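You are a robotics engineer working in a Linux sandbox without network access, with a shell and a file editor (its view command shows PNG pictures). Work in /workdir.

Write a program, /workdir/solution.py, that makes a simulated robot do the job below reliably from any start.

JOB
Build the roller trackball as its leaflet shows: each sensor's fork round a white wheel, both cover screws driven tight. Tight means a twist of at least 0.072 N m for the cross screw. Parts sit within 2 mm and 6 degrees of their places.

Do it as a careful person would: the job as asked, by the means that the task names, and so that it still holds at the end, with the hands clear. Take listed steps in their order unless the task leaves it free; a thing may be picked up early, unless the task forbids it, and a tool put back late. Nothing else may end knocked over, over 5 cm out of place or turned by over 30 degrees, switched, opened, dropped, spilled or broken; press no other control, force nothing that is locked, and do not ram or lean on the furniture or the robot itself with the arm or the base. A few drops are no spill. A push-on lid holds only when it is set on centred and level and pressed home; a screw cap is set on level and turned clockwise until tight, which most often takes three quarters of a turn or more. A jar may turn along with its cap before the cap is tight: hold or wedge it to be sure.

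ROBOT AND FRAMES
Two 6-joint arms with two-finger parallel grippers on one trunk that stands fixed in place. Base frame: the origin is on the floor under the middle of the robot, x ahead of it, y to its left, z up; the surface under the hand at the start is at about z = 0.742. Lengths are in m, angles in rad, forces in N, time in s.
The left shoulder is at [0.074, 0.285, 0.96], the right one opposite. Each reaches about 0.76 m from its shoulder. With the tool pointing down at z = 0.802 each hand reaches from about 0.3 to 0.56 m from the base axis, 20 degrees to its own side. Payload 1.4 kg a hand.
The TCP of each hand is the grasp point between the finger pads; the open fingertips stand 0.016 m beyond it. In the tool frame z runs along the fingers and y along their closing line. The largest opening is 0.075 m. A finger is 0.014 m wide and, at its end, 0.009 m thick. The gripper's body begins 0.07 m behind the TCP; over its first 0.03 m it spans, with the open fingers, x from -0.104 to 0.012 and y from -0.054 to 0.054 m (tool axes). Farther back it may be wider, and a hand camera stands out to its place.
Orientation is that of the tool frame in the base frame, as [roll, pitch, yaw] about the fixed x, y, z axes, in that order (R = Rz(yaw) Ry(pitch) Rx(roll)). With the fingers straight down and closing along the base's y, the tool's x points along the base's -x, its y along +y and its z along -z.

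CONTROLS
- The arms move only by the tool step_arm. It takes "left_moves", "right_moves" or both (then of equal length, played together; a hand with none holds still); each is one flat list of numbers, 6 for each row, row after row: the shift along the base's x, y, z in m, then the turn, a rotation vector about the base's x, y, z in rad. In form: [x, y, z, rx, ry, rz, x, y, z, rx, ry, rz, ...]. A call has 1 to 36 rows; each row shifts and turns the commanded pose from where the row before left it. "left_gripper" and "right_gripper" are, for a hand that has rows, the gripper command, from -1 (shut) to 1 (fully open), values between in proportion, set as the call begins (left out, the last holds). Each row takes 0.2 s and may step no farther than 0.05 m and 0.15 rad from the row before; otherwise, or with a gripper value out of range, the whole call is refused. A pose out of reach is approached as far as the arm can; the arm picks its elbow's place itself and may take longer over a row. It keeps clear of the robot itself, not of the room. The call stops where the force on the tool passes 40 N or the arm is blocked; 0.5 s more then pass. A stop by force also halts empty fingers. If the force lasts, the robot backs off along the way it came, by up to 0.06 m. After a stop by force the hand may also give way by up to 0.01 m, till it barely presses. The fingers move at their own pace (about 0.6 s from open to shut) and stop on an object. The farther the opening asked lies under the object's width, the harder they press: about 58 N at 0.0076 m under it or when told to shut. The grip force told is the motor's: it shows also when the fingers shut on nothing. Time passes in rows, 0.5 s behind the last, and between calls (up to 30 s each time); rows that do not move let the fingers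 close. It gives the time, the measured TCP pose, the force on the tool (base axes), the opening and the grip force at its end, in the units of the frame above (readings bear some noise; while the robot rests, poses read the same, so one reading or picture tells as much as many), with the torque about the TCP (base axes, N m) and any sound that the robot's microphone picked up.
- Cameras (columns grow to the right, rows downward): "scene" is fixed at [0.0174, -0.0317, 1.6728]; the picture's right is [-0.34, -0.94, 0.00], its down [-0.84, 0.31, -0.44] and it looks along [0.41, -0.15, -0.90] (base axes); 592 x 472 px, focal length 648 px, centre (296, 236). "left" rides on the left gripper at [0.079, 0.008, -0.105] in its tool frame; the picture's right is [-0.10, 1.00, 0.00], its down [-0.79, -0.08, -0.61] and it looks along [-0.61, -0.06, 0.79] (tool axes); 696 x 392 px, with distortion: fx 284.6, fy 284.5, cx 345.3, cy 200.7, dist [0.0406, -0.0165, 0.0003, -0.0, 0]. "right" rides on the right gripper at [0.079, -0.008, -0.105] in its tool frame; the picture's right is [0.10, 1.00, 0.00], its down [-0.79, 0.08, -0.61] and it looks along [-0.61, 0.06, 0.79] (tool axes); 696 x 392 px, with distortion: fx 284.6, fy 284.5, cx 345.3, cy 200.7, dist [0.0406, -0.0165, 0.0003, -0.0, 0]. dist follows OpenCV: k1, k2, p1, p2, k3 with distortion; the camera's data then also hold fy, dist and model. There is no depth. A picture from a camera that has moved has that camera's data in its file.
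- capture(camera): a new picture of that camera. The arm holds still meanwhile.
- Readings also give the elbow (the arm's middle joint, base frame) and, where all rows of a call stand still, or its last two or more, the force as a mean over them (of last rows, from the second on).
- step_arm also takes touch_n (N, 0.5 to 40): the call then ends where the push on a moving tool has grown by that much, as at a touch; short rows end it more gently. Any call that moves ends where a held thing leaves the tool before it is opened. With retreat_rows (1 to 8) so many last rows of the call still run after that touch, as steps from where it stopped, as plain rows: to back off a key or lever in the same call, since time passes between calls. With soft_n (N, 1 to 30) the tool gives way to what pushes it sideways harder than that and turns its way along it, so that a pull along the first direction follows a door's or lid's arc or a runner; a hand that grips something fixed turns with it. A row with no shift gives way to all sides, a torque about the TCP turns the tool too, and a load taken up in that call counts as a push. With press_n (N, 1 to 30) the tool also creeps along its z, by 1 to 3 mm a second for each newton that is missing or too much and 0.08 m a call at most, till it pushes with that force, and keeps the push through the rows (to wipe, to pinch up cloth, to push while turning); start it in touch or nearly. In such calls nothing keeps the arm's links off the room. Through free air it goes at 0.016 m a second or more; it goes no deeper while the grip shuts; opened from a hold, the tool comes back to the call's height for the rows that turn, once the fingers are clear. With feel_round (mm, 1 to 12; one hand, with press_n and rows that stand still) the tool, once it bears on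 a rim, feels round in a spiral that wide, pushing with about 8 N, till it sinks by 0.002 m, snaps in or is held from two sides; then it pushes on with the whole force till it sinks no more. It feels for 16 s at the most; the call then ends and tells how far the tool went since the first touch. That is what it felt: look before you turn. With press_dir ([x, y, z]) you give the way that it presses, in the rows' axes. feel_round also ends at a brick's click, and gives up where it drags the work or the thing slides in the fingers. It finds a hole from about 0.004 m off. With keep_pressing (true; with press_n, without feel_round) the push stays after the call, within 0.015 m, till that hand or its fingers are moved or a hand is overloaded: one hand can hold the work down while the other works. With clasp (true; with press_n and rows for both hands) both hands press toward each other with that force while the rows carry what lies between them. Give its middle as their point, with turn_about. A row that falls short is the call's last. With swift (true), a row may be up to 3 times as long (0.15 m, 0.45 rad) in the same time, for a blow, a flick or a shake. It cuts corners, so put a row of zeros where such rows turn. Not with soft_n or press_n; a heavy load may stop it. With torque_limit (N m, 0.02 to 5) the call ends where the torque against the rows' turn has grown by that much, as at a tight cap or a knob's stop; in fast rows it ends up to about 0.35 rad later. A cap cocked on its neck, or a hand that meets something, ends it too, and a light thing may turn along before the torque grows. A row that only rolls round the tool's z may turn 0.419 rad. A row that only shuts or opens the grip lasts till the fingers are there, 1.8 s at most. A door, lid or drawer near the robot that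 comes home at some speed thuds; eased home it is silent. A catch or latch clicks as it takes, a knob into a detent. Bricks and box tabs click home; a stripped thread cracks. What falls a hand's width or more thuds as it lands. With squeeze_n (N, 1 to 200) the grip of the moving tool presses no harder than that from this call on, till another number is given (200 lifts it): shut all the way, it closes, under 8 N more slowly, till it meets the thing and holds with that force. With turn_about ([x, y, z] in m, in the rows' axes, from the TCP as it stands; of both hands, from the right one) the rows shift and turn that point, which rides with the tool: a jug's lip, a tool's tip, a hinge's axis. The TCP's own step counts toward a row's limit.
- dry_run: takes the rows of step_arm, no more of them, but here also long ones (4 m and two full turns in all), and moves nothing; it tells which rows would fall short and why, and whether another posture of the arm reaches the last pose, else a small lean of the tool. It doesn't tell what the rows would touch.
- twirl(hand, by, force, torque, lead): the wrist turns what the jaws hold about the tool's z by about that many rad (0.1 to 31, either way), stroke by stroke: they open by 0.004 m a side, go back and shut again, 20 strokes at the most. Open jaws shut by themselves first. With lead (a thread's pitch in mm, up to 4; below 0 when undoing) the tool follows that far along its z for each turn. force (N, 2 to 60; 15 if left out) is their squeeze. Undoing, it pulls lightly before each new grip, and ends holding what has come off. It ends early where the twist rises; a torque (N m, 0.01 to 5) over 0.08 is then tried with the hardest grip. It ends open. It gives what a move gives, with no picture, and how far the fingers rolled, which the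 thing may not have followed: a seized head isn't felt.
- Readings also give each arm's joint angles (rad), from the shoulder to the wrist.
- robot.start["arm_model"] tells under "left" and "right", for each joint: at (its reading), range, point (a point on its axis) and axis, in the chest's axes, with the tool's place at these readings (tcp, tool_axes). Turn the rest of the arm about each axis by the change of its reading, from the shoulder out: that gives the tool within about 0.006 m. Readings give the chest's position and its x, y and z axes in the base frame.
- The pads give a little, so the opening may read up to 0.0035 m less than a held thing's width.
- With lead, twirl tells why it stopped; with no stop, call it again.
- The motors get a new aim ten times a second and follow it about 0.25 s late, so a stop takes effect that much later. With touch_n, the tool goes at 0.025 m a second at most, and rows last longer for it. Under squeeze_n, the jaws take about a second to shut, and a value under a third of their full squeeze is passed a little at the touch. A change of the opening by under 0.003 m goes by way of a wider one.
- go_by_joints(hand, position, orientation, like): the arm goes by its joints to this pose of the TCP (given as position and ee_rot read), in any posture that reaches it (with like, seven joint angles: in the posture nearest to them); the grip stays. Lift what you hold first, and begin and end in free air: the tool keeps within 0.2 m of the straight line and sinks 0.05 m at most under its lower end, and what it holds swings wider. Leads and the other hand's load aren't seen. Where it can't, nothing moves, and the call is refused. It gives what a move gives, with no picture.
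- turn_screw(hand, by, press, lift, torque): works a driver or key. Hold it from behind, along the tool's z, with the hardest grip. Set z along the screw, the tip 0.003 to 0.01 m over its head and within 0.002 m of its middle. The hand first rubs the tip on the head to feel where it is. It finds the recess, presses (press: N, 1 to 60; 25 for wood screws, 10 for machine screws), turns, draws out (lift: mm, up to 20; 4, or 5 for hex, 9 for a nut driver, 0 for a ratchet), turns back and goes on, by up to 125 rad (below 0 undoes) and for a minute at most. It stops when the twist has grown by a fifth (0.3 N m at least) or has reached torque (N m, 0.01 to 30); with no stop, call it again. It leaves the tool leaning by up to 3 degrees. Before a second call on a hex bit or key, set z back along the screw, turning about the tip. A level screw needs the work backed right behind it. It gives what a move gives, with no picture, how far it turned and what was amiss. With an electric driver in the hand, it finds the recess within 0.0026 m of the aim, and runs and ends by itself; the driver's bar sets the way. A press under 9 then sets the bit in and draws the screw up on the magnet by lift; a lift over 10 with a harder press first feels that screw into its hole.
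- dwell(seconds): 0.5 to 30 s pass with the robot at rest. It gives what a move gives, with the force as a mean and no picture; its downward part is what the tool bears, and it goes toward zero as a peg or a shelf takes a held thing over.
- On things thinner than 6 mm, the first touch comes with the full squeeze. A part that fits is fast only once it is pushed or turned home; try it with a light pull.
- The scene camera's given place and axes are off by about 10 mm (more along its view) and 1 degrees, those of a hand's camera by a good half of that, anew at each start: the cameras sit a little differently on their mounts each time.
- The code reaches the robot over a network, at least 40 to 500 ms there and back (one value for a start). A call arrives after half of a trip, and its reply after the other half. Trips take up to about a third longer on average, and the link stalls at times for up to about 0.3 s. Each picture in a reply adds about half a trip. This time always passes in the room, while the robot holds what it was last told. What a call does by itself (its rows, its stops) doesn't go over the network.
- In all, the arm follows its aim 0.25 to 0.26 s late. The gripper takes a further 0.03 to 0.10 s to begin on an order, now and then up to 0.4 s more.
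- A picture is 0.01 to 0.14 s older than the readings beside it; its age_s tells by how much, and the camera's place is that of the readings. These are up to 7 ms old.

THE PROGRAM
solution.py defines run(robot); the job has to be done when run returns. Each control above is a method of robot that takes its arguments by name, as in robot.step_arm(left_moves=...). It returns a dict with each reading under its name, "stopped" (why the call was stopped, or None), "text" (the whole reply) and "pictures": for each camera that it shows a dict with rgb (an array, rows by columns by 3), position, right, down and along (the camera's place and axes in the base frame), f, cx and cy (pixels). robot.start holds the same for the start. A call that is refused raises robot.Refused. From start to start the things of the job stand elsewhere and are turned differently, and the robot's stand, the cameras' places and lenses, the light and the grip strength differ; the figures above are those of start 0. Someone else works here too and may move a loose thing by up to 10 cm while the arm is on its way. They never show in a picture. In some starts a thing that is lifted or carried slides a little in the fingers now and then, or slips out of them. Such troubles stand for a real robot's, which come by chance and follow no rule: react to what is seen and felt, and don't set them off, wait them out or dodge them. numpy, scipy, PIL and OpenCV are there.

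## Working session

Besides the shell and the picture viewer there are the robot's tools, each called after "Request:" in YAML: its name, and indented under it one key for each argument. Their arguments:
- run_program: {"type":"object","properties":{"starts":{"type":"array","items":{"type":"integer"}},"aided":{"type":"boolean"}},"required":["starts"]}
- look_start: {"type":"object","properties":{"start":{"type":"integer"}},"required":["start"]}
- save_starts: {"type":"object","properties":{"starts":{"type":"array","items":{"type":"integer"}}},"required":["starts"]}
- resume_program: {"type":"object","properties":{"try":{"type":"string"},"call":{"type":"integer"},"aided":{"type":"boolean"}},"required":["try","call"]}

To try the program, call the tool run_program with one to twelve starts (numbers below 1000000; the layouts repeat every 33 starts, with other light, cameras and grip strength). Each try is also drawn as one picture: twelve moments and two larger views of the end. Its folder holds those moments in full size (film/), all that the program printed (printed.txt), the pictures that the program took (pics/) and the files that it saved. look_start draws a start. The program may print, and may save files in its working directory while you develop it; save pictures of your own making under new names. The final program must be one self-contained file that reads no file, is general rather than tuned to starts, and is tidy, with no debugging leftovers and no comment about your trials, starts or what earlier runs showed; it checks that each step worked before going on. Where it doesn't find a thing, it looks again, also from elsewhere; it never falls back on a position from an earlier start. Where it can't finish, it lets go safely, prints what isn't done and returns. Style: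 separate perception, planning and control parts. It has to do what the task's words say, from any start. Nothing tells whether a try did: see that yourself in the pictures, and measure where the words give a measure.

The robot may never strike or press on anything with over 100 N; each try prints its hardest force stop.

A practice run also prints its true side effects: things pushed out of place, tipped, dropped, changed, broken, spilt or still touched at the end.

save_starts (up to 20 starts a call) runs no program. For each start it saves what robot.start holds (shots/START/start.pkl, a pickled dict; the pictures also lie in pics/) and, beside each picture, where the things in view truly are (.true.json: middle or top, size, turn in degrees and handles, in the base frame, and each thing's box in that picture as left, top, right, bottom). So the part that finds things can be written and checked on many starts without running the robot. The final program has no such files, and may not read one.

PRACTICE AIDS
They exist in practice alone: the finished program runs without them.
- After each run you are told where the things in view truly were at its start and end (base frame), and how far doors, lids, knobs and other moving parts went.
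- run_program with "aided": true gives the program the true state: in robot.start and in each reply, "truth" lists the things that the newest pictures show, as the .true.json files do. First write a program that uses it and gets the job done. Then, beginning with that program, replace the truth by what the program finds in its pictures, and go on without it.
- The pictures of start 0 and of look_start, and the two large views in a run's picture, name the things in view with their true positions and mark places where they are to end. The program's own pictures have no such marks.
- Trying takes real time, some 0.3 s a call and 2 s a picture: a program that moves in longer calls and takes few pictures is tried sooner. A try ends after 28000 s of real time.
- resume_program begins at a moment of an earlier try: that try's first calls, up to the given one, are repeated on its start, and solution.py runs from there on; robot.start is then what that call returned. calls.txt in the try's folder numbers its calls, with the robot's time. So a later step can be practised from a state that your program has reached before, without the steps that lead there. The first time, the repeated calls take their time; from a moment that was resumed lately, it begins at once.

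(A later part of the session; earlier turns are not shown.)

```bash
cd /workdir; cat src/k_job.py; cat src/i_arm.py
```

```text
class Job(Handler):
    """The steps of the leaflet."""

    SEATS = {ENCODER: ENCODER_SEATS, IDLER: [IDLER_SEAT], SENSOR: SENSOR_SEATS, BALL: [BALL_SEAT], COVER: [COVER_SEAT],
             SCREW: SCREW_SEATS}
    # How the small parts show from high up: class of colour, height over the table, and least and greatest area (square mm).
    BLOBS = {BALL: (RED, 0.03, (1100, 3200)), SENSOR: (GREEN, 0.022, (50, 800)), IDLER: (OTHER, 0.01, (100, 600)),
             ENCODER: (DARK, 0.01, (150, 1200)), SCREW: (DARK, 0.005, (40, 350))}
    HOUSING_LIFT = 0.02

    def __init__(self, robot):
        super().__init__(robot)
        for name, shape in (("housing", HOUSING), ("cover", COVER), ("rest", LOADED_REST), ("screwdriver", DRIVER),
                            ("ball", BALL), ("sensor 1", SENSOR), ("sensor 2", SENSOR)):
            self.things[name] = Thing(name, shape)
        self.driver_place = self.driver_grip = None

    def steps(self):
        return [("find the parts", self.find_parts),
                ("place the housing", self.place_housing),
                ("fit the encoder rollers", lambda: self.fit_all(ENCODER)),
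                ("fit the idler roller", lambda: self.fit_all(ENCODER, IDLER)),
                ("fit the sensors", self.fit_sensors),
                ("set the ball in", lambda: self.fit_all(BALL)),
                ("put the cover on", self.close),
                ("put the screws in", lambda: self.fit_all(SCREW)),
                ("drive the screws tight", self.drive_screws),
                ("put the screwdriver back", self.return_driver),
                ("take the hands clear", self.withdraw)]

    def attempt(self, name, step):
        """Runs a step, again after each trouble; returns whether it was done."""
        self.planner.barred.clear()
        for count in range(10):
            try:
                if count:
                    self.recover(count > 2)
                step()
                return True
            except (Trouble, ArithmeticError, LookupError, ValueError) as trouble:
                print(f"{name}: {trouble}")
        return False

    def recover(self, apart):
        """Brings the hands into free air, or well apart, and finds again what is no longer where it was."""
        for arm in 2 * list(self.arms.values()):
            self.regain(arm)
        for arm in 2 * list(self.arms.values()) * apart:
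            with contextlib.suppress(Barred):
                self.park(arm)
        self.find_parts()

    def give_up(self):
        """Sets down what the hands hold, and takes them clear."""
        for arm, _ in itertools.product(self.arms.values(), range(3)):
            with contextlib.suppress(Trouble):
                self.regain(arm)
                if arm.held():
                    self.put_away(arm.held())
                self.park(arm)

    def of_kind(self, shape):
        return [thing for thing in self.things.values() if thing.shape is shape]

    def lost(self):
        return [thing for thing in self.things.values() if thing.lost]

    def find_parts(self):
        """Finds the things whose places are not known: first where they were last, then all over the table."""
        for thing in self.lost():
            if thing.shape in RESTINGS and thing.frame[2, 3] > 0 and not self.find_on_rest(thing):
                self.find_again(thing)
        if not self.lost() and all(hand.anchored for hand in self.world.hands.values()):
            return
        self.look_around()
        for rest in self.of_kind(LOADED_REST) if not self.things["rest"].lost else ():
            rest.shape = REST
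            for name, shape, frame in zip(("encoder roller 1", "encoder roller 2", "idler roller", "screw 1", "screw 2"),
                                          (ENCODER, ENCODER, IDLER, SCREW, SCREW), ROLLER_RESTS + SCREW_RESTS):
                self.things[name] = Thing(name, shape, frame, rest)
                self.things[name].cradle = frame
        if not any(thing.lost for thing in self.survey.landmarks()):
            self.survey.chart()
            for thing in self.lost():
                self.find_small(thing)
            self.survey.chart()
        if self.lost():
            raise Trouble("cannot find the " + " and the ".join(thing.name for thing in self.lost()))
        if not all(hand.anchored for hand in self.world.hands.values()):
            raise Trouble("one of the hands has not seen any of the parts")

    def find_on_rest(self, part):
        """Looks whether a lost part that has not been taken yet is on the rest after all."""
        rest, scores = self.things["rest"], []
        if part.cradle is None or rest.lost:
            return False
        for arm in itertools.islice(self.vantages((rest.where() @ part.cradle)[:3, 3]), 2):
            view = self.look(arm, rest)
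            if rest in view.seen:
                scores.append(likeness(view, view.tints, part.shape, inverse(view.camera()) @ rest.where() @ part.cradle, 2)[0])
        if np.mean(scores or 0) > 0.55 + 0.03 * part.losses:
            part.carrier, part.frame, part.lost = rest, part.cradle, False
        return not part.lost

    def find_again(self, part):
        """Looks for a part round its last place; it may turn out to be in its seat after all."""
        housing, seat = self.things["housing"], part.seat
        hints = [part.where()] + ([] if seat is None else [housing.where() @ seat])
        self.examine(part, np.r_[part.where()[:2, 3], TABLE + 0.02], hints)
        if part.lost:
            return
        part.seat = None
        if seat is not None and is_seated(part.shape, inverse(housing.where()) @ part.where(), seat):
            part.carrier, part.frame, part.seat, part.confirmed = housing, seat, seat, True

    def find_small(self, part):
        """Takes a close look at the blobs of a part's colour, those near its last place first, until it is found."""
        places = [place for place in self.survey.blobs(*self.BLOBS[part.shape]) if all(
            np.linalg.norm((known.where()[:3, 3] - place)[:2]) > 15 * MM for known in self.world.present() if known.shape not in LARGE)]
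        if part.frame[2, 3] > 0:
            places.sort(key=lambda place: np.linalg.norm((part.where()[:3, 3] - place)[:2]) > 0.13)
        for place in places[:6]:
            self.examine(part, place)
            if not part.lost:
                part.seat = None
                return

    def place_housing(self):
        """Turns and shifts the housing, where that brings its seats within easier reach."""
        housing = self.things["housing"]
        groups = [(self.of_kind(shape), self.SEATS[shape]) for shape in (ENCODER, IDLER, SENSOR)]
        for _ in range(6):
            poses, costs, obstacles = self.planner.stations(housing, groups)
            best = costs.argmin()
            if obstacles[best] and costs[best] + 5 < costs[0] and housing.carrier is None:
                part = obstacles[best][0]
                self.regrip(part, poses[best] @ self.SEATS[part.shape], [Thing("station", HOUSING, poses[best])])
                continue
            cost, hand, grip, index = self.planner.transfer(housing, poses, costs + [np.inf if things else 0 for things in obstacles])
            if cost + 5 > costs[0] and housing.carrier is None:
                return
            self.take(self.feasible((cost, hand), housing)[1], housing, grip, self.HOUSING_LIFT)
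            self.lay_down(housing, poses[index], self.HOUSING_LIFT)
            if costs[index] < costs[best] + 5:
                return

    def fit_all(self, *shapes):
        for shape in shapes:
            while any(part.seat is None for part in self.of_kind(shape)):
                self.fit_one_of(shape)

    def fit_one_of(self, shape):
        """Brings one of the loose parts of a kind to one of the empty seats."""
        housing, kind = self.things["housing"], self.of_kind(shape)
        parts = [part for part in kind if part.seat is None]
        seats = [seat for seat in self.SEATS[shape] if not any(
            part.seat is not None and np.allclose(part.seat[:3, 3], seat[:3, 3]) for part in kind)]
        turns = np.array(symmetries_of(shape))

        def plan(part, seat):
            return self.planner.transfer(part, housing.where() @ seat @ turns, lift=Fitting.ENTRIES[shape][1] * MM)

        costs = np.array([[min(plan(part, seat)[0], 30) for seat in seats] for part in parts])
        order = min(itertools.permutations(range(len(seats))), key=lambda order: costs[range(len(parts)), order].sum())
        first = min(range(len(parts)), key=lambda k: (not isinstance(parts[k].carrier, Hand), costs[k, order[k]]))
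        part, seat = parts[first], seats[order[first]]
        for limit in (9 if shape is SENSOR else 50, 50) if shape is not BALL and not isinstance(part.carrier, Thing) else ():
            if plan(part, seat)[0] > limit:
                self.regrip(part, housing.where() @ seat @ turns)
        _, hand, grip, _ = self.feasible(plan(part, seat), part)
        self.take(hand, part, grip)
        Fitting(self, part, seat @ turns[self.feasible(plan(part, seat), part)[3]]).run()

    def fit_sensors(self):
        """Fits the sensors, and looks over all that the ball and the cover will hide."""
        self.fit_all(ENCODER, IDLER, SENSOR)
        housing = self.things["housing"]
        for arm in itertools.islice(self.vantages(apply(housing.where(), 0.04 * UP)), 1):
            self.check_seats([arm], [part for part in self.things.values() if part.carrier is housing and not part.confirmed])

    def close(self):
        """Puts the cover on; from then on the housing and all that is in it count as one thing."""
        self.fit_all(COVER)
        housing = self.things["housing"]
        for part in [part for part in self.things.values() if part.carrier is housing]:
            del self.things[part.name]
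        housing.shape = CLOSED

    def drive_screws(self):
        """The left hand picks the screwdriver up, and the right hand takes it over from behind and turns it."""
        driver = self.things["screwdriver"]
        if self.driver_place is None:
            self.driver_place = driver.where()

        def plan():
            return self.planner.transfer(driver, [self.MEETING], lift=0, hands=["left"])

        if driver.carrier is None or driver.grip.play:
            if not np.isfinite(plan()[0]):
                self.return_driver()
            _, hand, self.driver_grip, _ = self.feasible(plan(), driver)
            self.take(hand, driver, self.driver_grip)
        if driver.carrier.name == "left":
            self.pass_over(driver, DRIVING_GRIP)
        for screw in self.of_kind(SCREW):
            if not screw.tight:
                Screwing(self, screw).run()
                screw.tight = True

    def return_driver(self):
        driver = self.things["screwdriver"]
        if driver.carrier is None:
            astray = gap_between(driver.where(), self.driver_place)
            if np.linalg.norm(astray[:3]) < 0.015 and np.linalg.norm(astray[3:]) < 10 * DEG:
                return
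            _, hand, grip, _ = self.feasible(self.planner.transfer(driver, [self.driver_place], exact=False), driver)
            self.take(hand, driver, grip)
        elif np.allclose(driver.grip.frame, DRIVING_GRIP.frame):
            self.pass_over(driver, self.driver_grip)
        self.lay_down(driver, self.driver_place)

    def withdraw(self):
        for arm in self.arms.values():
            self.park(arm)

    @staticmethod
    def feasible(plan, thing):
        if not np.isfinite(plan[0]):
            raise Trouble(f"there is no room or reach to move the {thing.name}")
        return plan

    def regrip(self, part, seats, reserved=()):
        """Sets a part down where it can be taken by a grip that suits one of some seats."""
        poses, onward = self.planner.relay(part, seats, reserved)
        _, hand, grip, index = self.feasible(self.planner.transfer(part, poses, onward, exact=False), part)
        self.take(hand, part, grip)
        self.lay_down(part, poses[index])

    def put_away(self, thing):
        """Sets a held thing down on bare table, the way up that it hangs."""
        lying = pose(np.zeros(3), thing.where()[:3, :3])
        lying = shift(z=-apply(lying, thing.shape.corners)[:, 2].min()) @ lying
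        poses = self.planner.free_poses(thing, self.planner.neighbours(thing), lying)
        index = self.feasible(self.planner.transfer(thing, poses, exact=False), thing)[3]
        arm = self.use(thing.carrier)
        self.travel(arm, shift(z=Planner.HOVER) @ poses[index] @ inverse(thing.frame))
        arm.slide(poses[index] @ inverse(thing.frame), pace=3 * MM)
        self.release(arm, thing, None)


def run(robot):
    job = Job(robot)
    steps = job.steps()
    for index, (name, step) in enumerate(steps):
        if not job.attempt(name, step):
            job.give_up()
            print("Not done: " + "; ".join(name for name, _ in steps[index:]) + ".")
            return
    print("The trackball is built.")
# ======================================================================================
# Control
# ======================================================================================

def eased(count):
    """Shares of a way, from just after its start to its end, that begin and end gently."""
    return (1 - np.cos(np.pi * np.arange(1, count + 1) / count)) / 2


class Arm:
    """Moves one soft arm: it leads each joint by its friction, and learns that friction as it goes."""

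    STIFFNESS = np.array([80, 80, 80, 10, 10, 10])
    BANDS = np.array([9.5, 26.5, 16.5, 15.5, 14, 13.8]) * 1e-3
    CENTRES = np.array([0, -4, -2.5, -2, 0, 0]) * 1e-3
    SCATTER = np.array([2.0, 3.0, 3.5, 3.0, 2.0, 2.0]) * 1e-3
    WEIGHTS = {HOUSING: 6.9, COVER: 1.5, DRIVER: 1.0}

    def __init__(self, robot, world, name):
        self.robot, self.world, self.name = robot, world, name
        self.hand, self.chain = world.hands[name], world.hands[name].chain
        self.command = self.chain.tool_at(self.hand.read)
        self.adrift = False
        self.friction = np.c_[self.CENTRES, self.BANDS]
        self.friction_spread = np.array([np.diag([3e-3, 0.2 * band]) ** 2 for band in self.BANDS])

    def call(self, control, **arguments):
        """Runs one of the robot's controls and takes in its readings."""
        try:
            reply = getattr(self.robot, control)(**arguments)
        except self.robot.Refused as refusal:
            raise Trouble(str(refusal)) from None
        for hand in self.world.hands.values():
            hand.note(reply)
        return reply

    def held(self):
        return next((thing for thing in self.world.things.values() if thing.carrier is self.hand), None)

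    def let_drift(self):
        """Notes that the robot has moved the commanded pose by itself."""
        self.command, self.adrift = self.chain.tool_at(self.hand.read), True

    def send(self, commands, **options):
        """Commands a row of joint readings, as steps of the tool; the robot takes these to four decimals."""
        rows = []
        for goal in self.chain.tool_at(np.clip(commands, *self.chain.limits.T)):
            gap = gap_between(self.command, goal)
            for left in range(int(max(np.linalg.norm(gap[:3]) / 0.049, np.linalg.norm(gap[3:]) / 0.147)) + 1, 0, -1):
                rows.append((gap_between(self.command, goal) / left).round(4))
                self.command = moved_by(self.command, rows[-1])
        for first in range(0, len(rows), 36):
            reply = self.call("step_arm", **{self.name + "_moves": np.concatenate(rows[first:first + 36]).tolist()}, **options)
            reason = reply["stopped"] or next((f"{key}: {reply[key]}" for key in reply if "out of reach" in key), None)
            if reason:
                self.let_drift()
                raise Trouble(reason)

    def lead(self, path):
        """For a path of true joint angles: the commands, and at its end the readings, ways of moving and slack command."""
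        at, reads = self.hand.read, self.hand.read_of(np.array(path))
        ways, commands = np.zeros(6), []
        for read, load, (centre, band) in zip(reads, self.bearing(reads), self.friction.T + self.loaded(reads)):
            moving = np.abs(read - at) > 4e-4
            ways, at = np.where(moving, np.sign(read - at), ways), np.where(moving, read, at)
            commands.append(at + centre + load + ways * band)
        return commands, at, ways, at + centre

    def pressing(self, force, joints, point=np.zeros(3)):
        """The lead that makes a point of the tool press down with a force, at one set of joint angles or many."""
        tools, points, axes = self.chain.forward(joints)
        return -force * np.cross(axes, apply(tools, point[None]) - points)[..., 2] / self.STIFFNESS

    def follow(self, path, push=0.0, opening=None):
        """Takes the joints along a path of true angles, pushes down at its end, and leaves them slack."""
        commands, at, ways, slack = self.lead(path)
        load = self.bearing(at)
        if push:
            commands += [commands[-1] + share * (self.pressing(push, at) - load) for share in (0.5, 1)]
        self.send(commands + [commands[-1]] * 2 + [slack if push else slack + load], **self.jaws(opening))
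        if not push and not self.adrift:
            self.learn(ways, at - self.hand.read)

    def bearing(self, reads):
        """The lead that each joint needs to bear the weight of the held thing."""
        thing = self.held()
        return self.pressing(-self.WEIGHTS.get(thing.shape, 0), reads, thing.frame[:3, 3]) if thing else np.zeros_like(reads)

    def loaded(self, reads):
        """How the arm's weight shifts and widens the friction of the shoulder and the elbow."""
        tools, points, axes = self.chain.forward(reads)
        masses = np.stack([points[:, 2], points[:, 3], tools[:, :3] @ [-0.03, 0, -0.1, 1]], 1)
        loads = np.zeros((len(reads), 1, 6))
        for joint, usual in ((1, 0.8), (2, 0.4)):
            loads[:, 0, joint] = np.abs(np.cross(axes[:, joint, None], masses - points[:, joint, None])[..., 2] @ [1, 0.8, 1]) - usual
        return loads * [[-6e-3], [26e-3]]

    def learn(self, ways, lags):
        for joint in np.flatnonzero(ways):
            slope = np.array([1, ways[joint]])
            spread = self.friction_spread[joint] + np.diag([1.0e-3, 0.5e-3]) ** 2
            gain = spread @ slope / (slope @ spread @ slope + self.SCATTER[joint] ** 2)
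            self.friction[joint] += gain * np.clip(lags[joint], -8e-3, 8e-3)
            self.friction_spread[joint] = spread - np.outer(gain, slope @ spread)
        usual, leeway = np.c_[self.CENTRES, self.BANDS], np.c_[2 * self.SCATTER, 0.4 * self.BANDS]
        self.friction = np.clip(self.friction, usual - leeway, usual + leeway)

    def jaws(self, opening):
        return {} if opening is None else {self.name + "_gripper": float(np.clip(opening / 0.0375 - 1, -1, 1))}

    def set_jaws(self, opening, **options):
        self.send([self.chain.solve(self.command)] * 2, **self.jaws(opening), **options)

    def grasp(self, grip):
        """Shuts the jaws; they open again unless they meet the width of the grip."""
        self.set_jaws(0, squeeze_n=200)
        if -4.5 * MM < self.hand.opening - grip.width < 2 * MM + grip.play:
            return True
        self.set_jaws(grip.opening)
        return False

    def course(self, stations):
        """A path by the joints through some stations."""
        stations = np.array([self.hand.joints(), *stations])
        places = self.chain.tool_at(stations)[:, :3, 3]
        rows = np.maximum(np.linalg.norm(np.diff(places, axis=0), axis=1) / 0.026,
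                          np.abs(np.diff(stations, axis=0)).max(1) / 0.085) + 0.1
        marks = np.r_[0, np.cumsum(rows)]
        shares = eased(int(marks[-1]) + 3) * marks[-1]
        return list(np.array([np.interp(shares, marks, column) for column in stations.T]).T)

    def outline(self, path, count):
        """A few long rows that stand for a path in a dry run."""
        commands = np.clip(self.lead(path)[0], *self.chain.limits.T)
        tools = [self.command, *self.chain.tool_at(commands[np.unique(np.linspace(0, len(path) - 1, count).astype(int))])]
        return [gap_between(start, end) for start, end in zip(tools, tools[1:])]

    def line(self, goals, pace, start=None):
        """Joint angles along straight lines through some poses of the tool."""
        poses = [self.hand.where() if start is None else start]
        for goal in goals:
            gap = gap_between(poses[-1], goal)
            count = int(max(np.linalg.norm(gap[:3]) / pace, np.linalg.norm(gap[3:]) / (8 * pace))) + 2
            poses += [moved_by(poses[-1], gap * share) for share in eased(count)]
        path = self.chain.solve(np.array(poses[1:]))
        if self.chain.leeway(self.hand.read_of(path)).min() < -0.02:
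            raise Barred(f"the {self.name} hand cannot reach that far")
        return list(path)

    def slide(self, *goals, pace=6 * MM, push=0.0):
        self.follow(self.line(goals, pace), push)

    def rise(self, height, pace=6 * MM):
        self.slide(shift(z=height) @ self.hand.where(), pace=pace)

    def resync(self):
        """Makes the commanded pose known again; the hand has to be in free air."""
        tool = self.chain.tool_at(self.hand.read)
        self.call("go_by_joints", hand=self.name, position=tool[:3, 3].tolist(),
                  orientation=Rotation.from_matrix(tool[:3, :3]).as_euler("xyz").tolist())
        self.command, self.adrift = tool, False
        self.set_jaws(None)

    def misfit(self, goal, point, size):
        """The weighted error at a point of the tool, and how each joint changes it."""
        tool, weights = self.hand.where(), np.array([1, 1, 1, 0.6 * size, 0.6 * size, size])
        slopes = adjoint(pose(-tool[:3, :3] @ point)) @ self.chain.jacobian(self.hand.joints())
        return weights * gap_between(tool @ pose(point), goal @ pose(point)), weights[:, None] * slopes

    def trim(self, goal, point, size, tolerance, landing=False):
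        """Works off a small error with as few joints as will do, and returns whether nothing blocks the tool.

        For a landing, the shoulder is left to finish it.
        """
        errors = []
        for patience in np.arange(1, 6, 0.16):
            error, slopes = self.misfit(goal, point, size)
            if landing:
                along = np.outer(unit(slopes[:, 1]), unit(slopes[:, 1]))
                error, slopes = error - along @ error, slopes - 0.75 * along @ slopes
            errors.append(error)
            if np.linalg.norm(error) < tolerance * patience:
                return True
            if len(errors) > 3 and np.min(errors[-3:] @ unit(error)) > 3 * MM:
                break
            steps = [np.linalg.lstsq(slopes * used, error, rcond=1e-3)[0]
                     for used in itertools.product((0, 1), (0,) if landing else (0, 1), *[(0, 1)] * 4) if any(used)]
            scatter = (0.6 * self.SCATTER * np.linalg.norm(slopes, axis=0)) ** 2
            step = min(steps, key=lambda step: np.sum((error - slopes @ step) ** 2) + scatter @ (np.abs(step) > 1e-9)
                       + (8 * MM) ** 2 * step @ step)
            self.follow([self.hand.joints() + step])
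        return False

    def poised(self, goal, height):
        """The pose from which the shoulder alone brings the tool down by a height to a goal."""
        joints = self.chain.solve(goal)
        joints[1] += height / self.chain.jacobian(joints)[2, 1]
        return self.chain.tool_at(joints)

    def dip(self, goal, point):
        """Joint angles by which the shoulder alone takes a point of the tool to its height at a goal."""
        error, slopes = self.misfit(goal, point, 0)
        return [self.hand.joints() + np.eye(6)[1] * share * error[2] / slopes[2, 1] for share in (*eased(5), 1)]

    def land(self, goal, point, depth, push):
        """Lowers the tool by the shoulder alone to the height of a goal, then straight on by a depth."""
        path = self.dip(goal, point)
        rim = self.chain.tool_at(path[-1])
        self.follow(path + self.line([shift(z=-depth) @ rim], 1.5 * MM, rim), push)

    def orbit(self, point, angles, pitch=0.0):
        """Joint angles that turn the tool about the line from its wrist to a point, and lower it as along a thread."""
        start, axis = self.hand.where() @ pose(point), unit(point - self.chain.wrist)
        return self.chain.solve(np.array([shift(z=-pitch * angle / (2 * np.pi)) @ start @ turn(*angle * axis) @ pose(-point)
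                                          for angle in angles]))

    def half_turn(self, point, force, pitch):
        """The commands that press a point of the tool down (three rows), then take the tool half a turn round it."""
        path = self.orbit(point, np.r_[0, 0, np.linspace(0, np.pi, 25)], pitch) + [0, 1e-3, 0, 0, 0, 0]
        return self.lead(path)[0] + self.pressing(force, path, point) * np.r_[0.5, np.ones(len(path) - 1)][:, None]

    def view(self):
        return View(self.hand, Picture(self.robot.capture(camera=self.name)["pictures"][self.name], self.hand.gain))
```

```bash
cd /workdir; cat src/e_world.py; cat dev/build.sh dev/trailer.py; cat dev/harness.py
```

```text
class Thing:
    """A thing's shape and its pose, in the base frame or on the thing or hand that carries it."""

    seat, cradle, grip, confirmed, tight, losses = None, None, None, False, False, 0

    def __init__(self, name, shape, frame=None, carrier=None):
        self.name, self.shape, self.carrier = name, shape, carrier
        self.lost, self.frame = frame is None, np.eye(4) if frame is None else frame

    def where(self):
        return self.frame if self.carrier is None else self.carrier.where() @ self.frame

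    def root(self):
        """The thing on the table, or the hand, that bears this one."""
        return self.carrier.root() if isinstance(self.carrier, Thing) else self.carrier or self

    def hand_over(self, carrier):
        """Changes the carrier and keeps the place."""
        self.frame = self.where() if carrier is None else inverse(carrier.where()) @ self.where()
        self.carrier = carrier

    def lose(self):
        """Notes that the place is only where the thing was last."""
        self.hand_over(None)
        self.lost, self.losses = True, self.losses + 1

    def hold(self, hand, grip, place):
        """Takes the thing as gripped at a place; the jaws centre and square what they close on."""
        offset = step_of(inverse(hand.where()) @ place @ grip.frame) * [1, 0, 1, 0, 1, self.shape in (COVER, HOUSING)]
        self.carrier, self.frame, self.grip = hand, nudge(offset) @ inverse(grip.frame), grip
        self.seat, self.cradle, self.confirmed = None, None, False

    def correct(self, step):
        self.frame = self.frame @ nudge(step)


class Hand:
    """Where a hand truly is: its joint readings, their errors, and its camera's true mount."""

    # A joint's error has a lasting part, a part that grows with its angle, and a passing part.
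    LASTING = np.array([20, 30, 30, 50, 50, 60]) * 1e-3
    GROWING = np.array([25, 30, 30, 30, 30, 20]) * 1e-3
    PASSING = np.array([4, 6, 6, 6, 5, 5]) * 1e-3
    USUAL = np.array([0.5, 0.5, 1.6, 1.0, 1.57, 0.0])
    lost = anchored = False

    def __init__(self, name, start):
        self.name = name
        self.chain = Chain(start["arm_model"][name], np.array(start["chest position"]))
        self.errors = np.zeros(18)
        self.note(start)
        self.last_seen = self.read
        data = start["pictures"][name]
        axes = Rotation.from_matrix(np.array([data["right"], data["down"], data["along"]]).T).as_matrix()
        self.mount = inverse(self.chain.tool_at(self.read)) @ pose(data["position"], axes)
        self.mount_spread, self.first_picture = None, Picture(data)
        self.gain = np.ones(3)

    def note(self, reply):
        tool = pose(reply[self.name + "_position"], Rotation.from_euler("xyz", reply[self.name + "_ee_rot"]).as_matrix())
        self.read, self.opening = self.chain.solve(tool), reply[self.name + "_width"]

    def true_of(self, read):
        return read + self.errors[:6] + self.errors[6:12] * (read - self.USUAL) + self.errors[12:]

    def read_of(self, joints):
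        return (joints - self.errors[:6] - self.errors[12:] + self.errors[6:12] * self.USUAL) / (1 + self.errors[6:12])

    def joints(self):
        return self.true_of(self.read)

    def where(self):
        return self.chain.tool_at(self.joints())

    def shape(self):
        return jaws(round(self.opening / MM * 2) / 2)

    def correct(self, step):
        self.errors += step

    def sensitivity(self, read, frame):
        """How a frame that moves with the hand changes, in its own axes, with each of the errors."""
        joints = self.true_of(read)
        moving = adjoint(inverse(frame) @ pose(self.chain.tool_at(joints)[:3, 3])) @ self.chain.jacobian(joints)
        return np.hstack([moving, moving * (read - self.USUAL), moving])

    def calibrate(self, picture):
        """Works out the camera's mount from how it sees the fingers."""
        guess, spread, starts = inverse(self.mount), self.mount_spread, [(0, 3)]
        if spread is None:
            spread = adjoint(self.mount) @ np.diag(np.square([4e-3, 4e-3, 10e-3, 0.01, 0.01, 0.01])) @ adjoint(self.mount).T
            starts = [(depth, 30) for depth in range(-18, 19, 6)]
        fit = max((refit(picture, self.shape(), guess, spread, (), -guess[:3, 2], reach, shift(z=depth * MM) @ guess)
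                   for depth, reach in starts), key=lambda fit: fit.share)
        if fit.share > 0.52:
            self.mount = inverse(fit.frame)
            self.mount_spread = np.linalg.inv(np.linalg.inv(spread) + 0.5 * fit.information)


class View:
    """A picture together with the hand that took it and the readings of that moment."""

    def __init__(self, hand, picture):
        self.hand, self.picture = hand, picture
        self.read, self.jaws, self.seen = hand.read, hand.shape(), set()

    def open(self):
        return open_pixels(self)

    def tints(self):
        return tints_of(self)

    def joints(self):
        return self.hand.true_of(self.read)

    def camera(self):
        return self.hand.chain.tool_at(self.joints()) @ self.hand.mount

    def takes_in(self, points):
        """Which of some rows of points, in the camera's frame, lie in the picture and not behind the hand's own fingers."""
        pixels = self.picture.project(points).astype(np.float32)
        return (cv2.remap(self.open, pixels, None, cv2.INTER_NEAREST) > 0) & (points[..., 2] > 0.02)

    def shows(self, points):
        return self.takes_in(apply(inverse(self.camera()), points)[None])[0]


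class World:
    """What the program believes: a Kalman filter over the arms' errors and the things on the table and in the hands."""

    LYING = np.array([0, 0, 0.2 * MM, 0.1 * DEG, 0.1 * DEG, 0])
    LEANING = np.array([0, 0, 5 * MM, 6 * DEG, 6 * DEG, 0])

    def __init__(self, start):
        self.hands = {name: Hand(name, start) for name in HANDS}
        self.things = {}
        self.slots = {}
        self.covariance = np.zeros((0, 0))
        for hand in self.hands.values():
            self.enrol(hand, np.r_[Hand.LASTING, Hand.GROWING, Hand.PASSING])

    def enrol(self, owner, spread):
        """Starts afresh the filter's estimate of a hand or a thing, from deviations or a covariance."""
        if owner not in self.slots:
            self.slots[owner] = np.arange(len(spread)) + len(self.covariance)
            self.covariance = np.pad(self.covariance, (0, len(spread)))
        slot = self.slots[owner]
        self.covariance[slot], self.covariance[:, slot] = 0, 0
        self.covariance[np.ix_(slot, slot)] = spread if np.ndim(spread) == 2 else np.diag(np.square(spread))

    def present(self):
        """The things whose places are known."""
        return [thing for thing in self.things.values() if not thing.lost and not thing.root().lost]

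    def floor_for(self, thing, place):
        """About how high the table, or what lies on it, would bear a thing at a place."""
        eye, across = np.r_[place[:2], TABLE + 1], np.linspace(-0.4, 0.4, 5) * np.ptp(thing.shape.corners, axis=0).max()
        rays = unit(np.array([(x, y, -1) for x in across for y in across]))
        depths = [other.shape.cast(apply(inverse(other.where()), eye), rays @ other.where()[:3, :3])[0]
                  for other in self.present() if other.carrier is None and other.shape in LARGE and other is not thing]
        return eye[2] - np.percentile(np.min([np.ones(len(rays)), *depths], 0), 35)

    def other(self, hand):
        return next(other for other in self.hands.values() if other is not hand)

    def set_down(self, thing, slack=5 * MM, level=True):
        """Takes a thing as lying about where it is believed to be, level on the table or in some way on other things."""
        thing.hand_over(None)
        thing.lost = False
        spread = np.hypot(self.LYING if level else self.LEANING, [slack, slack, 0, 0, 0, slack * 10])
        self.enrol(thing, in_own_axes(thing.frame, spread))
        if thing.shape is DRIVER:
            self.loosen(thing, [0, 0, 1.5 * MM, 0, 2 * DEG, 0])
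        if thing.shape is BALL:
            self.loosen(thing, [0, 0, 3 * MM, 0, 0, 0])

    def loosen(self, thing, spread):
        slot = self.slots[thing]
        self.covariance[slot, slot] += np.square(spread)

    def turn_over(self, thing, angle):
        """Turns the frame of a thing on the table about its upright axis, and its uncertainty with it."""
        slot, back = self.slots[thing], adjoint(turn(z=-angle))
        thing.frame = thing.frame @ turn(z=angle)
        self.covariance[slot] = back @ self.covariance[slot]
        self.covariance[:, slot] = self.covariance[:, slot] @ back.T

    def age(self, view):
        """The passing part of an arm's errors fades as the arm moves on."""
        hand, slot = view.hand, self.slots[view.hand][12:]
        keep = np.exp(-np.abs(view.read - hand.last_seen).max() / 0.7 - 0.015)
        hand.last_seen = view.read
        hand.errors[12:] *= keep
        self.covariance[slot] *= keep
        self.covariance[:, slot] *= keep
        self.covariance[slot, slot] += (1 - keep ** 2) * Hand.PASSING ** 2

    def bodies(self, view, without=None):
        """Everything that may hide an edge, in the camera's frame."""
        back = inverse(view.camera())
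        bodies = [(thing.shape, back @ thing.where()) for thing in self.present() if without is None or thing.name != without.name]
        other = self.other(view.hand)
        return bodies + [(other.shape(), back @ other.where()), (view.jaws, inverse(view.hand.mount))]

    def sensitivity(self, view, thing):
        """How the thing's pose in the picture changes with each entry of the filter."""
        matrix = np.zeros((6, len(self.covariance)))
        if thing in self.slots:
            matrix[:, self.slots[thing]] = np.eye(6)
        if isinstance(thing.carrier, Hand):
            matrix[:, self.slots[thing.carrier]] = thing.carrier.sensitivity(thing.carrier.read, thing.where())
        matrix[:, self.slots[view.hand]] -= view.hand.sensitivity(view.read, thing.where())
        return matrix

    def doubt(self, view, thing):
        """The covariance of a thing's pose in a picture, in the thing's own frame."""
        matrix = self.sensitivity(view, thing)
        return matrix @ self.covariance @ matrix.T + np.diag(np.square([0.1 * MM] * 3 + [0.05 * DEG] * 3))

    def match(self, view, thing, spread, start=None, reach=3):
        """Fits a thing's shape to a picture, from where it is believed to be or from a pose near it; no belief changes."""
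        back = inverse(view.camera())
        guess = back @ thing.where()
        if start is None:
            doubt = np.sqrt(np.diag(spread)[:3].max()) if np.ndim(spread) == 2 else max(spread[:3])
            reach = int(np.clip(2.5 * doubt * view.picture.focal[0] / np.linalg.norm(guess[:3, 3]), 3, 16))
        return refit(view.picture, thing.shape, guess, spread, self.bodies(view, thing), back[:3, 2], reach, start)

    def search(self, view, thing, spread):
        """The best of the fits from starts that are spread out in the ways in which a thing's pose is most in doubt."""
        size = np.repeat([1, np.ptp(thing.shape.corners, axis=0).max() / 3], 3)
        values, vectors = np.linalg.eigh(spread * np.outer(size, size))
        steps = [share * np.sqrt(values[k]) * vectors[:, k] / size for k in (3, 4, 5) for share in (-1.2, -0.6, 0.6, 1.2)]
        starts = [None] + [inverse(view.camera()) @ thing.where() @ nudge(step) for step in steps]
        return max((self.match(view, thing, spread, start) for start in starts), key=lambda fit: fit.count)

    def observe(self, view, thing, start=None, least=0.45, plenty=np.inf):
        """Updates the filter from a thing if the picture shows the least share of its edges, or plenty just where expected."""
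        matrix, spread = self.sensitivity(view, thing), self.doubt(view, thing)
        fit = self.match(view, thing, spread, start, 0)
        step = step_of(inverse(thing.where()) @ view.camera() @ fit.frame)
        if fit.share < (0.25 if fit.count > plenty and np.linalg.norm(step[:3]) < 4 * MM else least) or fit.count < 15:
            return None
        precision = np.linalg.inv(spread)
        gain = self.covariance @ matrix.T @ precision
        change = gain @ step
        self.covariance -= gain @ (spread - np.linalg.inv(precision + fit.information)) @ gain.T
        for owner, slot in self.slots.items():
            if not isinstance(getattr(owner, "carrier", None), Thing):
                owner.correct(change[slot])
        view.seen.add(thing)
        view.hand.anchored = True
        return fit

    def cross_check(self, view, thing):
        """Finds, from the side, how far a held thing is from the camera of the hand that holds it."""
        guess, doubt = inverse(view.camera()) @ thing.where(), self.doubt(view, thing)
        sight = unit((inverse(thing.frame) @ thing.carrier.mount)[:3, 3])
        depths = (0, -2, 2, -4, 4) if sight @ doubt[:3, :3] @ sight > MM ** 2 else (0,)
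        fit = max((self.match(view, thing, doubt, guess @ pose(sight * depth * MM)) for depth in depths), key=lambda fit: fit.count)
        return self.observe(view, thing, fit.frame, 0.33)

    def inspect(self, view, thing, spread, least=0.33):
        """Updates a thing's pose on its carrier; returns its fit if the picture shows it."""
        fit = self.match(view, thing, spread)
        if fit.share < least or fit.count < 10:
            return None
        thing.frame = inverse(thing.carrier.where()) @ view.camera() @ fit.frame
        return fit


#!/bin/bash
# usage: dev/build.sh 'dict(resume=...,stop=...)'   (no argument: dev build from the start)
cd /workdir; cat src/[a-y]_*.py dev/trailer.py > solution.py; echo "_DEV = ${1:-dict()}" >> solution.py; python -m py_compile solution.py && python -m pyflakes solution.py 2>/dev/null | grep -v "import" | head


# ---- development only ----
import sys as _sys
_sys.path.insert(0, "/workdir/dev")
import harness as _harness
def run(robot):
    _harness.run(globals(), robot, **_DEV)
"""Dev wrapper: logs replies and fits, checkpoints each step, resumes from a checkpoint."""
import sys,pickle,time,traceback,io,numpy as np,os,cv2
def dump(g,obj,f):
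    shapes={id(v):k for k,v in g.items() if isinstance(v,g['Shape'])}
    class P(pickle.Pickler):
        def persistent_id(s,o):
            if isinstance(o,g['Shape']) and id(o) in shapes: return 'g:'+shapes[id(o)]
            if isinstance(o,type) and g.get(o.__name__) is o and o.__module__==g['Shape'].__module__: return 'g:'+o.__name__
            if isinstance(o,Tap): return 'robot'
            if isinstance(o,(g['View'],g['Picture'])): return 'none'
    P(f,protocol=4).dump(obj)
def load(g,f,robot=None):
    class U(pickle.Unpickler):
        def persistent_load(s,k): return robot if k=='robot' else None if k=='none' else g[k[2:]]
    job=U(f).load()
    if hasattr(job,'survey'):
        st=pickle.load(open('/workdir/shots/0/start.pkl','rb'))
        for n,h in job.world.hands.items(): h.first_picture=g['Picture'](st['pictures'][n])
    if hasattr(job,'survey') and not hasattr(job,'surveys'):   # a checkpoint from before run 038
        job.surveys=1;S=job.survey;C=g['CHART']
        S.wall=C.places((0,np.median(S.bare[slice(*C.cells([(0.3,0),(0.5,0)])[0])].argmax(1))))[1]
        if 'driver' in job.things: job.things['screwdriver']=job.things.pop('driver');job.things['screwdriver'].name='screwdriver'
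        for t in job.things.values():
            t.lost=getattr(t,'lost',False)
            if t.carrier is job.things.get('housing'): t.seat=t.frame
    if hasattr(job,'survey'):
        for t in [*job.things.values()]:
            if t.grip is not None and not hasattr(t.grip,'short'): t.grip.play=t.grip.short=0
        if getattr(job,'driver_grip',None) is not None: job.driver_grip.play=job.driver_grip.short=0
    if hasattr(job,'survey'):
        for h in job.world.hands.values(): h.anchored=h.anchored or job.surveys>0
    if hasattr(job,'survey') and not hasattr(job.survey,'margins'): job.survey.margins=np.ones(job.survey.bare.shape)
    if hasattr(job,'survey'): job.robot=robot;job.planner.barred=getattr(job.planner,'barred',[])
    return job
class Tap:
    def __init__(s,robot,calls=0): s.robot=robot;s.start=robot.start;s.Refused=robot.Refused;s.calls=calls;s.log=[];s.pics=0;s.t=0;s.t0=time.time();s.limit=4800
    def __getattr__(s,n):
        def f(**k):
            if time.time()-s.t0>s.limit: raise RuntimeError('dev time limit')
            r=getattr(s.robot,n)(**k);s.calls+=1;s.t=r.get('time',s.t)
            kept=r
            if n=='capture':
                s.pics+=1;os.makedirs('cap',exist_ok=True);kept=dict(r,pictures={})
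                for cam,p in r['pictures'].items():
                    f=os.path.abspath(f'cap/{s.calls}.png');cv2.imwrite(f,p['rgb'][...,::-1]);kept['pictures'][cam]=dict(p,rgb=f'cap/{s.calls}.png')
            s.log.append((s.calls,n,k,kept))
            if n=='dry_run':
                if 'fall short' in r['text']: say(f"  #{s.calls} DRY "+r['text'][:r['text'].find('row')]+r['text'][r['text'].find('('):][:70])
            elif any('out of reach' in x for x in r): say(f"#{s.calls} SHORT",[r[x] for x in r if 'out of reach' in x])
            elif n not in('capture','step_arm') or r.get('stopped'): say(f"#{s.calls} {n}: {r.get('stopped')} "+str({a:b for a,b in r.items() if not a.startswith(('left_','right_','chest')) and a not in('text','pictures','stopped','truth')})[:500])
            return r
        return f
OUT=[]
def say(*a): OUT.append(' '.join(map(str,a)));open('trace.txt','a').write(OUT[-1]+'\n')
def watch(g,tap,fits):
    np.set_printoptions(precision=1,suppress=True,linewidth=200);MM=1e-3;DEG=np.pi/180
    def six(v): return '['+' '.join(f'{x:.1f}' for x in v/np.array([MM]*3+[DEG]*3))+']'
    g['six']=six;g['say']=say
    shown=[]
    def pr(*a):
        say(f'!! #{tap.calls}',*a);shown.append(1);len(shown)<7 and print(f'#{tap.calls}',' '.join(map(str,a))[:130])
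        if sys.exc_info()[0]: say('   in '+' > '.join(f.name for f in traceback.extract_tb(sys.exc_info()[2])[1:] if f.name not in('f','<lambda>')))
    g['print']=pr
    W=g['World'];A=g['Arm'];H=g['Handler']
    def wrap(C,n,after,before=None):
        o=getattr(C,n);o=getattr(o,'orig',o)
        def f(*a,**k):
            b=before(*a,**k) if before else None
            try: r=o(*a,**k)
            except Exception:
                if n in('check_held','check_seats'): after(None,b,*a,**k)
                raise
            after(r,b,*a,**k);return r
        f.orig=o;setattr(C,n,f)
    last={};recent=[]
    def m(r,b,s,view,thing,spread,start=None,reach=3):
        recent.append(r);back=g['inverse'](view.camera());last.update(fit=r,guess=back@thing.where(),bodies=s.bodies(view,thing),up=back[:3,2],spread=spread)
    wrap(W,'match',m)
    def note(kind):
        def f(r,b,s,view,thing,*a,**k):
            F=last['fit'];c=getattr(view,'call',0)
            say(f"  #{c} {kind} {thing.name} {'ok' if r else 'FAIL'} {F.share:.2f} n{F.count:.0f} {six(g['step_of'](g['inverse'](last['guess'])@F.frame))}")
            keep(view,thing,F.frame)
        return f
    def keep(view,thing,frame):
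            fits.append(dict(call=getattr(view,'call',0),name=thing.name,shape=thing.shape,frame=frame,guess=last['guess'],spread=last['spread'],up=last['up'],bodies=[(x if x.materials[0]!='finger' else ('jaws',float(np.abs(x.pieces[0][0][:,1]).min()*2+.1)),y) for x,y in last['bodies']],gain=view.hand.gain,hand=view.hand.name))
    def side(r,b,s,view,thing):
        d=g['step_of'](g['inverse'](b[1])@g['inverse'](s.things['housing'].where())@thing.where())
        say(f"  #{view.call} SIDE {thing.name} {'ok' if r else 'FAIL'} in tool {six(g['step_of'](b[2]@thing.frame@g['inverse'](b[0])@g['inverse'](b[2])))} vs housing {six(d)}")
    wrap(W,'cross_check',side,lambda s,view,thing:(thing.frame,g['inverse'](s.things['housing'].where())@thing.where(),g['spot'](0,0,-11)))
    def seats(r,b,s,arms,parts):
        n=2*len(arms)*len(parts);say('  seats '+' '.join(p.name for p in parts)+': '+' | '.join(f'{x.share:.2f} n{x.count:.0f}' for x in recent[-n:]))
    wrap(H,'check_seats',seats)
    wrap(W,'observe',note('obs'));wrap(W,'inspect',note('ins'))
    def held(r,b,s,view,thing,*a,**k):
        d=g['step_of'](b[1]@thing.frame@g['inverse'](b[0])@g['inverse'](b[1]));say(f"  #{view.call} held {thing.name} "+' | '.join(f'{x.share:.2f} n{x.count:.0f}' for x in (recent[-2:] if thing.shape is not g['SCREW'] else [max(recent[-21:],key=lambda f:f.count)]))+(f' -> {six(d)}' if np.abs(d).max()>1e-9 else ''));keep(view,thing,g['inverse'](view.camera())@thing.where())
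    wrap(H,'check_held',held,lambda s,view,thing,*a,**k:(thing.frame,g['spot'](0,0,-11)))
    wrap(A,'view',lambda r,b,s:setattr(r,'call',tap.calls))
    def fo(r,b,s,path,push=0.,opening=None):
        e=g['gap_between'](s.chain.tool_at(path[-1]),s.hand.where());say(f"  #{tap.calls} {s.name[0]} move{len(path)}{' push' if push else ''} err {six(e)} at {s.hand.where()[:3,3]/MM}")
    wrap(A,'follow',fo)
    wrap(A,'set_jaws',lambda r,b,s,o,**k:say(f"  #{tap.calls} jaws {o} -> {s.hand.opening/MM:.1f} {tap.log[-1][3].get(s.name+'_finger_force')}N"))
    def rel(s,arm,thing,carrier): 
        if carrier is not None: say(f"  release {thing.name} at {six(g['step_of'](g['inverse'](carrier.where())@thing.where()))}")
    wrap(H,'release',lambda *a,**k:0,rel)
    wrap(H,'take',lambda *a,**k:0,lambda s,hand,thing,grip,*a,**k:say(f"  take {thing.name} {hand.name} tool z {(thing.where()@grip.frame)[:3,2].round(2).tolist()} x {(thing.where()@grip.frame)[:3,0].round(2).tolist()}"))
    S=g['Screwing']
    def st(r,b,s):
        L=[x for x in tap.log if x[0]>b[0]];T=[t for t in L[-1][3].get('truth',[]) if 'screw' in t['name'] and 'driver' not in t['name']]
        say(f"  #{tap.calls} STROKE {r} aimed {b[1]/MM} "+' '.join(sent[b[2]:])+f" head {s.screw.frame[:3,3]/MM} open {s.arm.hand.opening/MM:.1f} "+str([(t['centre'][2],t['yaw']) for t in T]))
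        cur.clear()
    sent=[];cur=[]
    wrap(S,'stroke',st,lambda s:(cur.append(s),(tap.calls,s.offset(),len(sent)))[1])
    wrap(A,'send',lambda r,b,s,c,**k:sent.append(f"{(c[-1][5]-s.hand.read[5])*1e3:.0f}"+str(cur[0].offset()/MM).replace('  ',' ')) if cur else 0)
    wrap(g['Survey'],'identify',lambda r,b,s,views,thing,place,*a:say(f'  #{views[-1].call} identify {place/MM} {thing.name} x{len(views)} '+' | '.join(f'{m:.2f} {"L" if l else "-"} e{f.share:.2f} '+six(g['step_of'](views[-1].camera()@f.frame)) for m,l,f in r[:2])))
def dropper(g,tap,drops):
    """Practice only: lets go of the first thing of a kind part-way through a carry."""
    todo=[drops[k] for k in drops if os.getcwd().endswith('start%d'%k)];A=g['Arm'];o=A.follow
    def follow(s,path,push=0.,opening=None):
        t=s.held()
        if todo and t and todo[0][0] in s.name+':'+t.name+'.' and len(path)>10 and sys._getframe(1).f_code.co_name=='travel':
            o(s,path[:int(len(path)*todo.pop()[1])]);s.set_jaws(t.grip.opening+0.01);s.set_jaws(0)
            raise g['Trouble']('PRACTICE DROP of '+t.name+' at '+str((t.where()[:3,3]*1e3).round()))
        return o(s,path,push,opening)
    follow.orig=getattr(o,'orig',o);A.follow=follow
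def run(g,robot,resume=None,stop=99,extra=None,skip=(),drops={}):
    t0=time.time();fits=[];first=0;i=-1;name=''
    if resume:
        calls=int(os.path.basename(resume).split('_')[2][:-4]);first=int(os.path.basename(resume).split('_')[1])
        tap=Tap(robot,calls);job=load(g,open(resume,'rb'),tap);job.survey.views=[]
    else: tap=Tap(robot);job=g['Job'](tap)
    watch(g,tap,fits);dropper(g,tap,drops)
    try:
        for i,(name,step) in enumerate(job.steps()):
            if i<first or i in skip: continue
            with open(f'ck_{i}_{tap.calls}.pkl','wb') as f: dump(g,job,f)
            if i>=stop: break
            say(f'== {i} {name} (call {tap.calls}, t {tap.t:.0f}, real {time.time()-t0:.0f})')
            if not job.attempt(name,step):
                with open('stuck.pkl','wb') as f: dump(g,job,f)
                job.give_up();raise RuntimeError('gave up')
        else:
            with open(f'ck_{max(i+1,first)}_{tap.calls}.pkl','wb') as f: dump(g,job,f)
        if extra: exec(open(extra).read(),dict(g,job=job,tap=tap))
        print(f'reached the end: {tap.calls} calls, {tap.pics} pictures, t {tap.t:.0f}, real {time.time()-t0:.0f}')
    except Exception as e:
        say(traceback.format_exc());print('FAILED in',i,name,repr(e)[:200],'call',tap.calls)
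    finally:
        with open('end.pkl','wb') as f: dump(g,job,f)
        with open('fits.pkl','wb') as f: dump(g,fits,f)
        pickle.dump(([{k:v for k,v in tap.start.items()}],tap.log),open('log.pkl','wb'))
```

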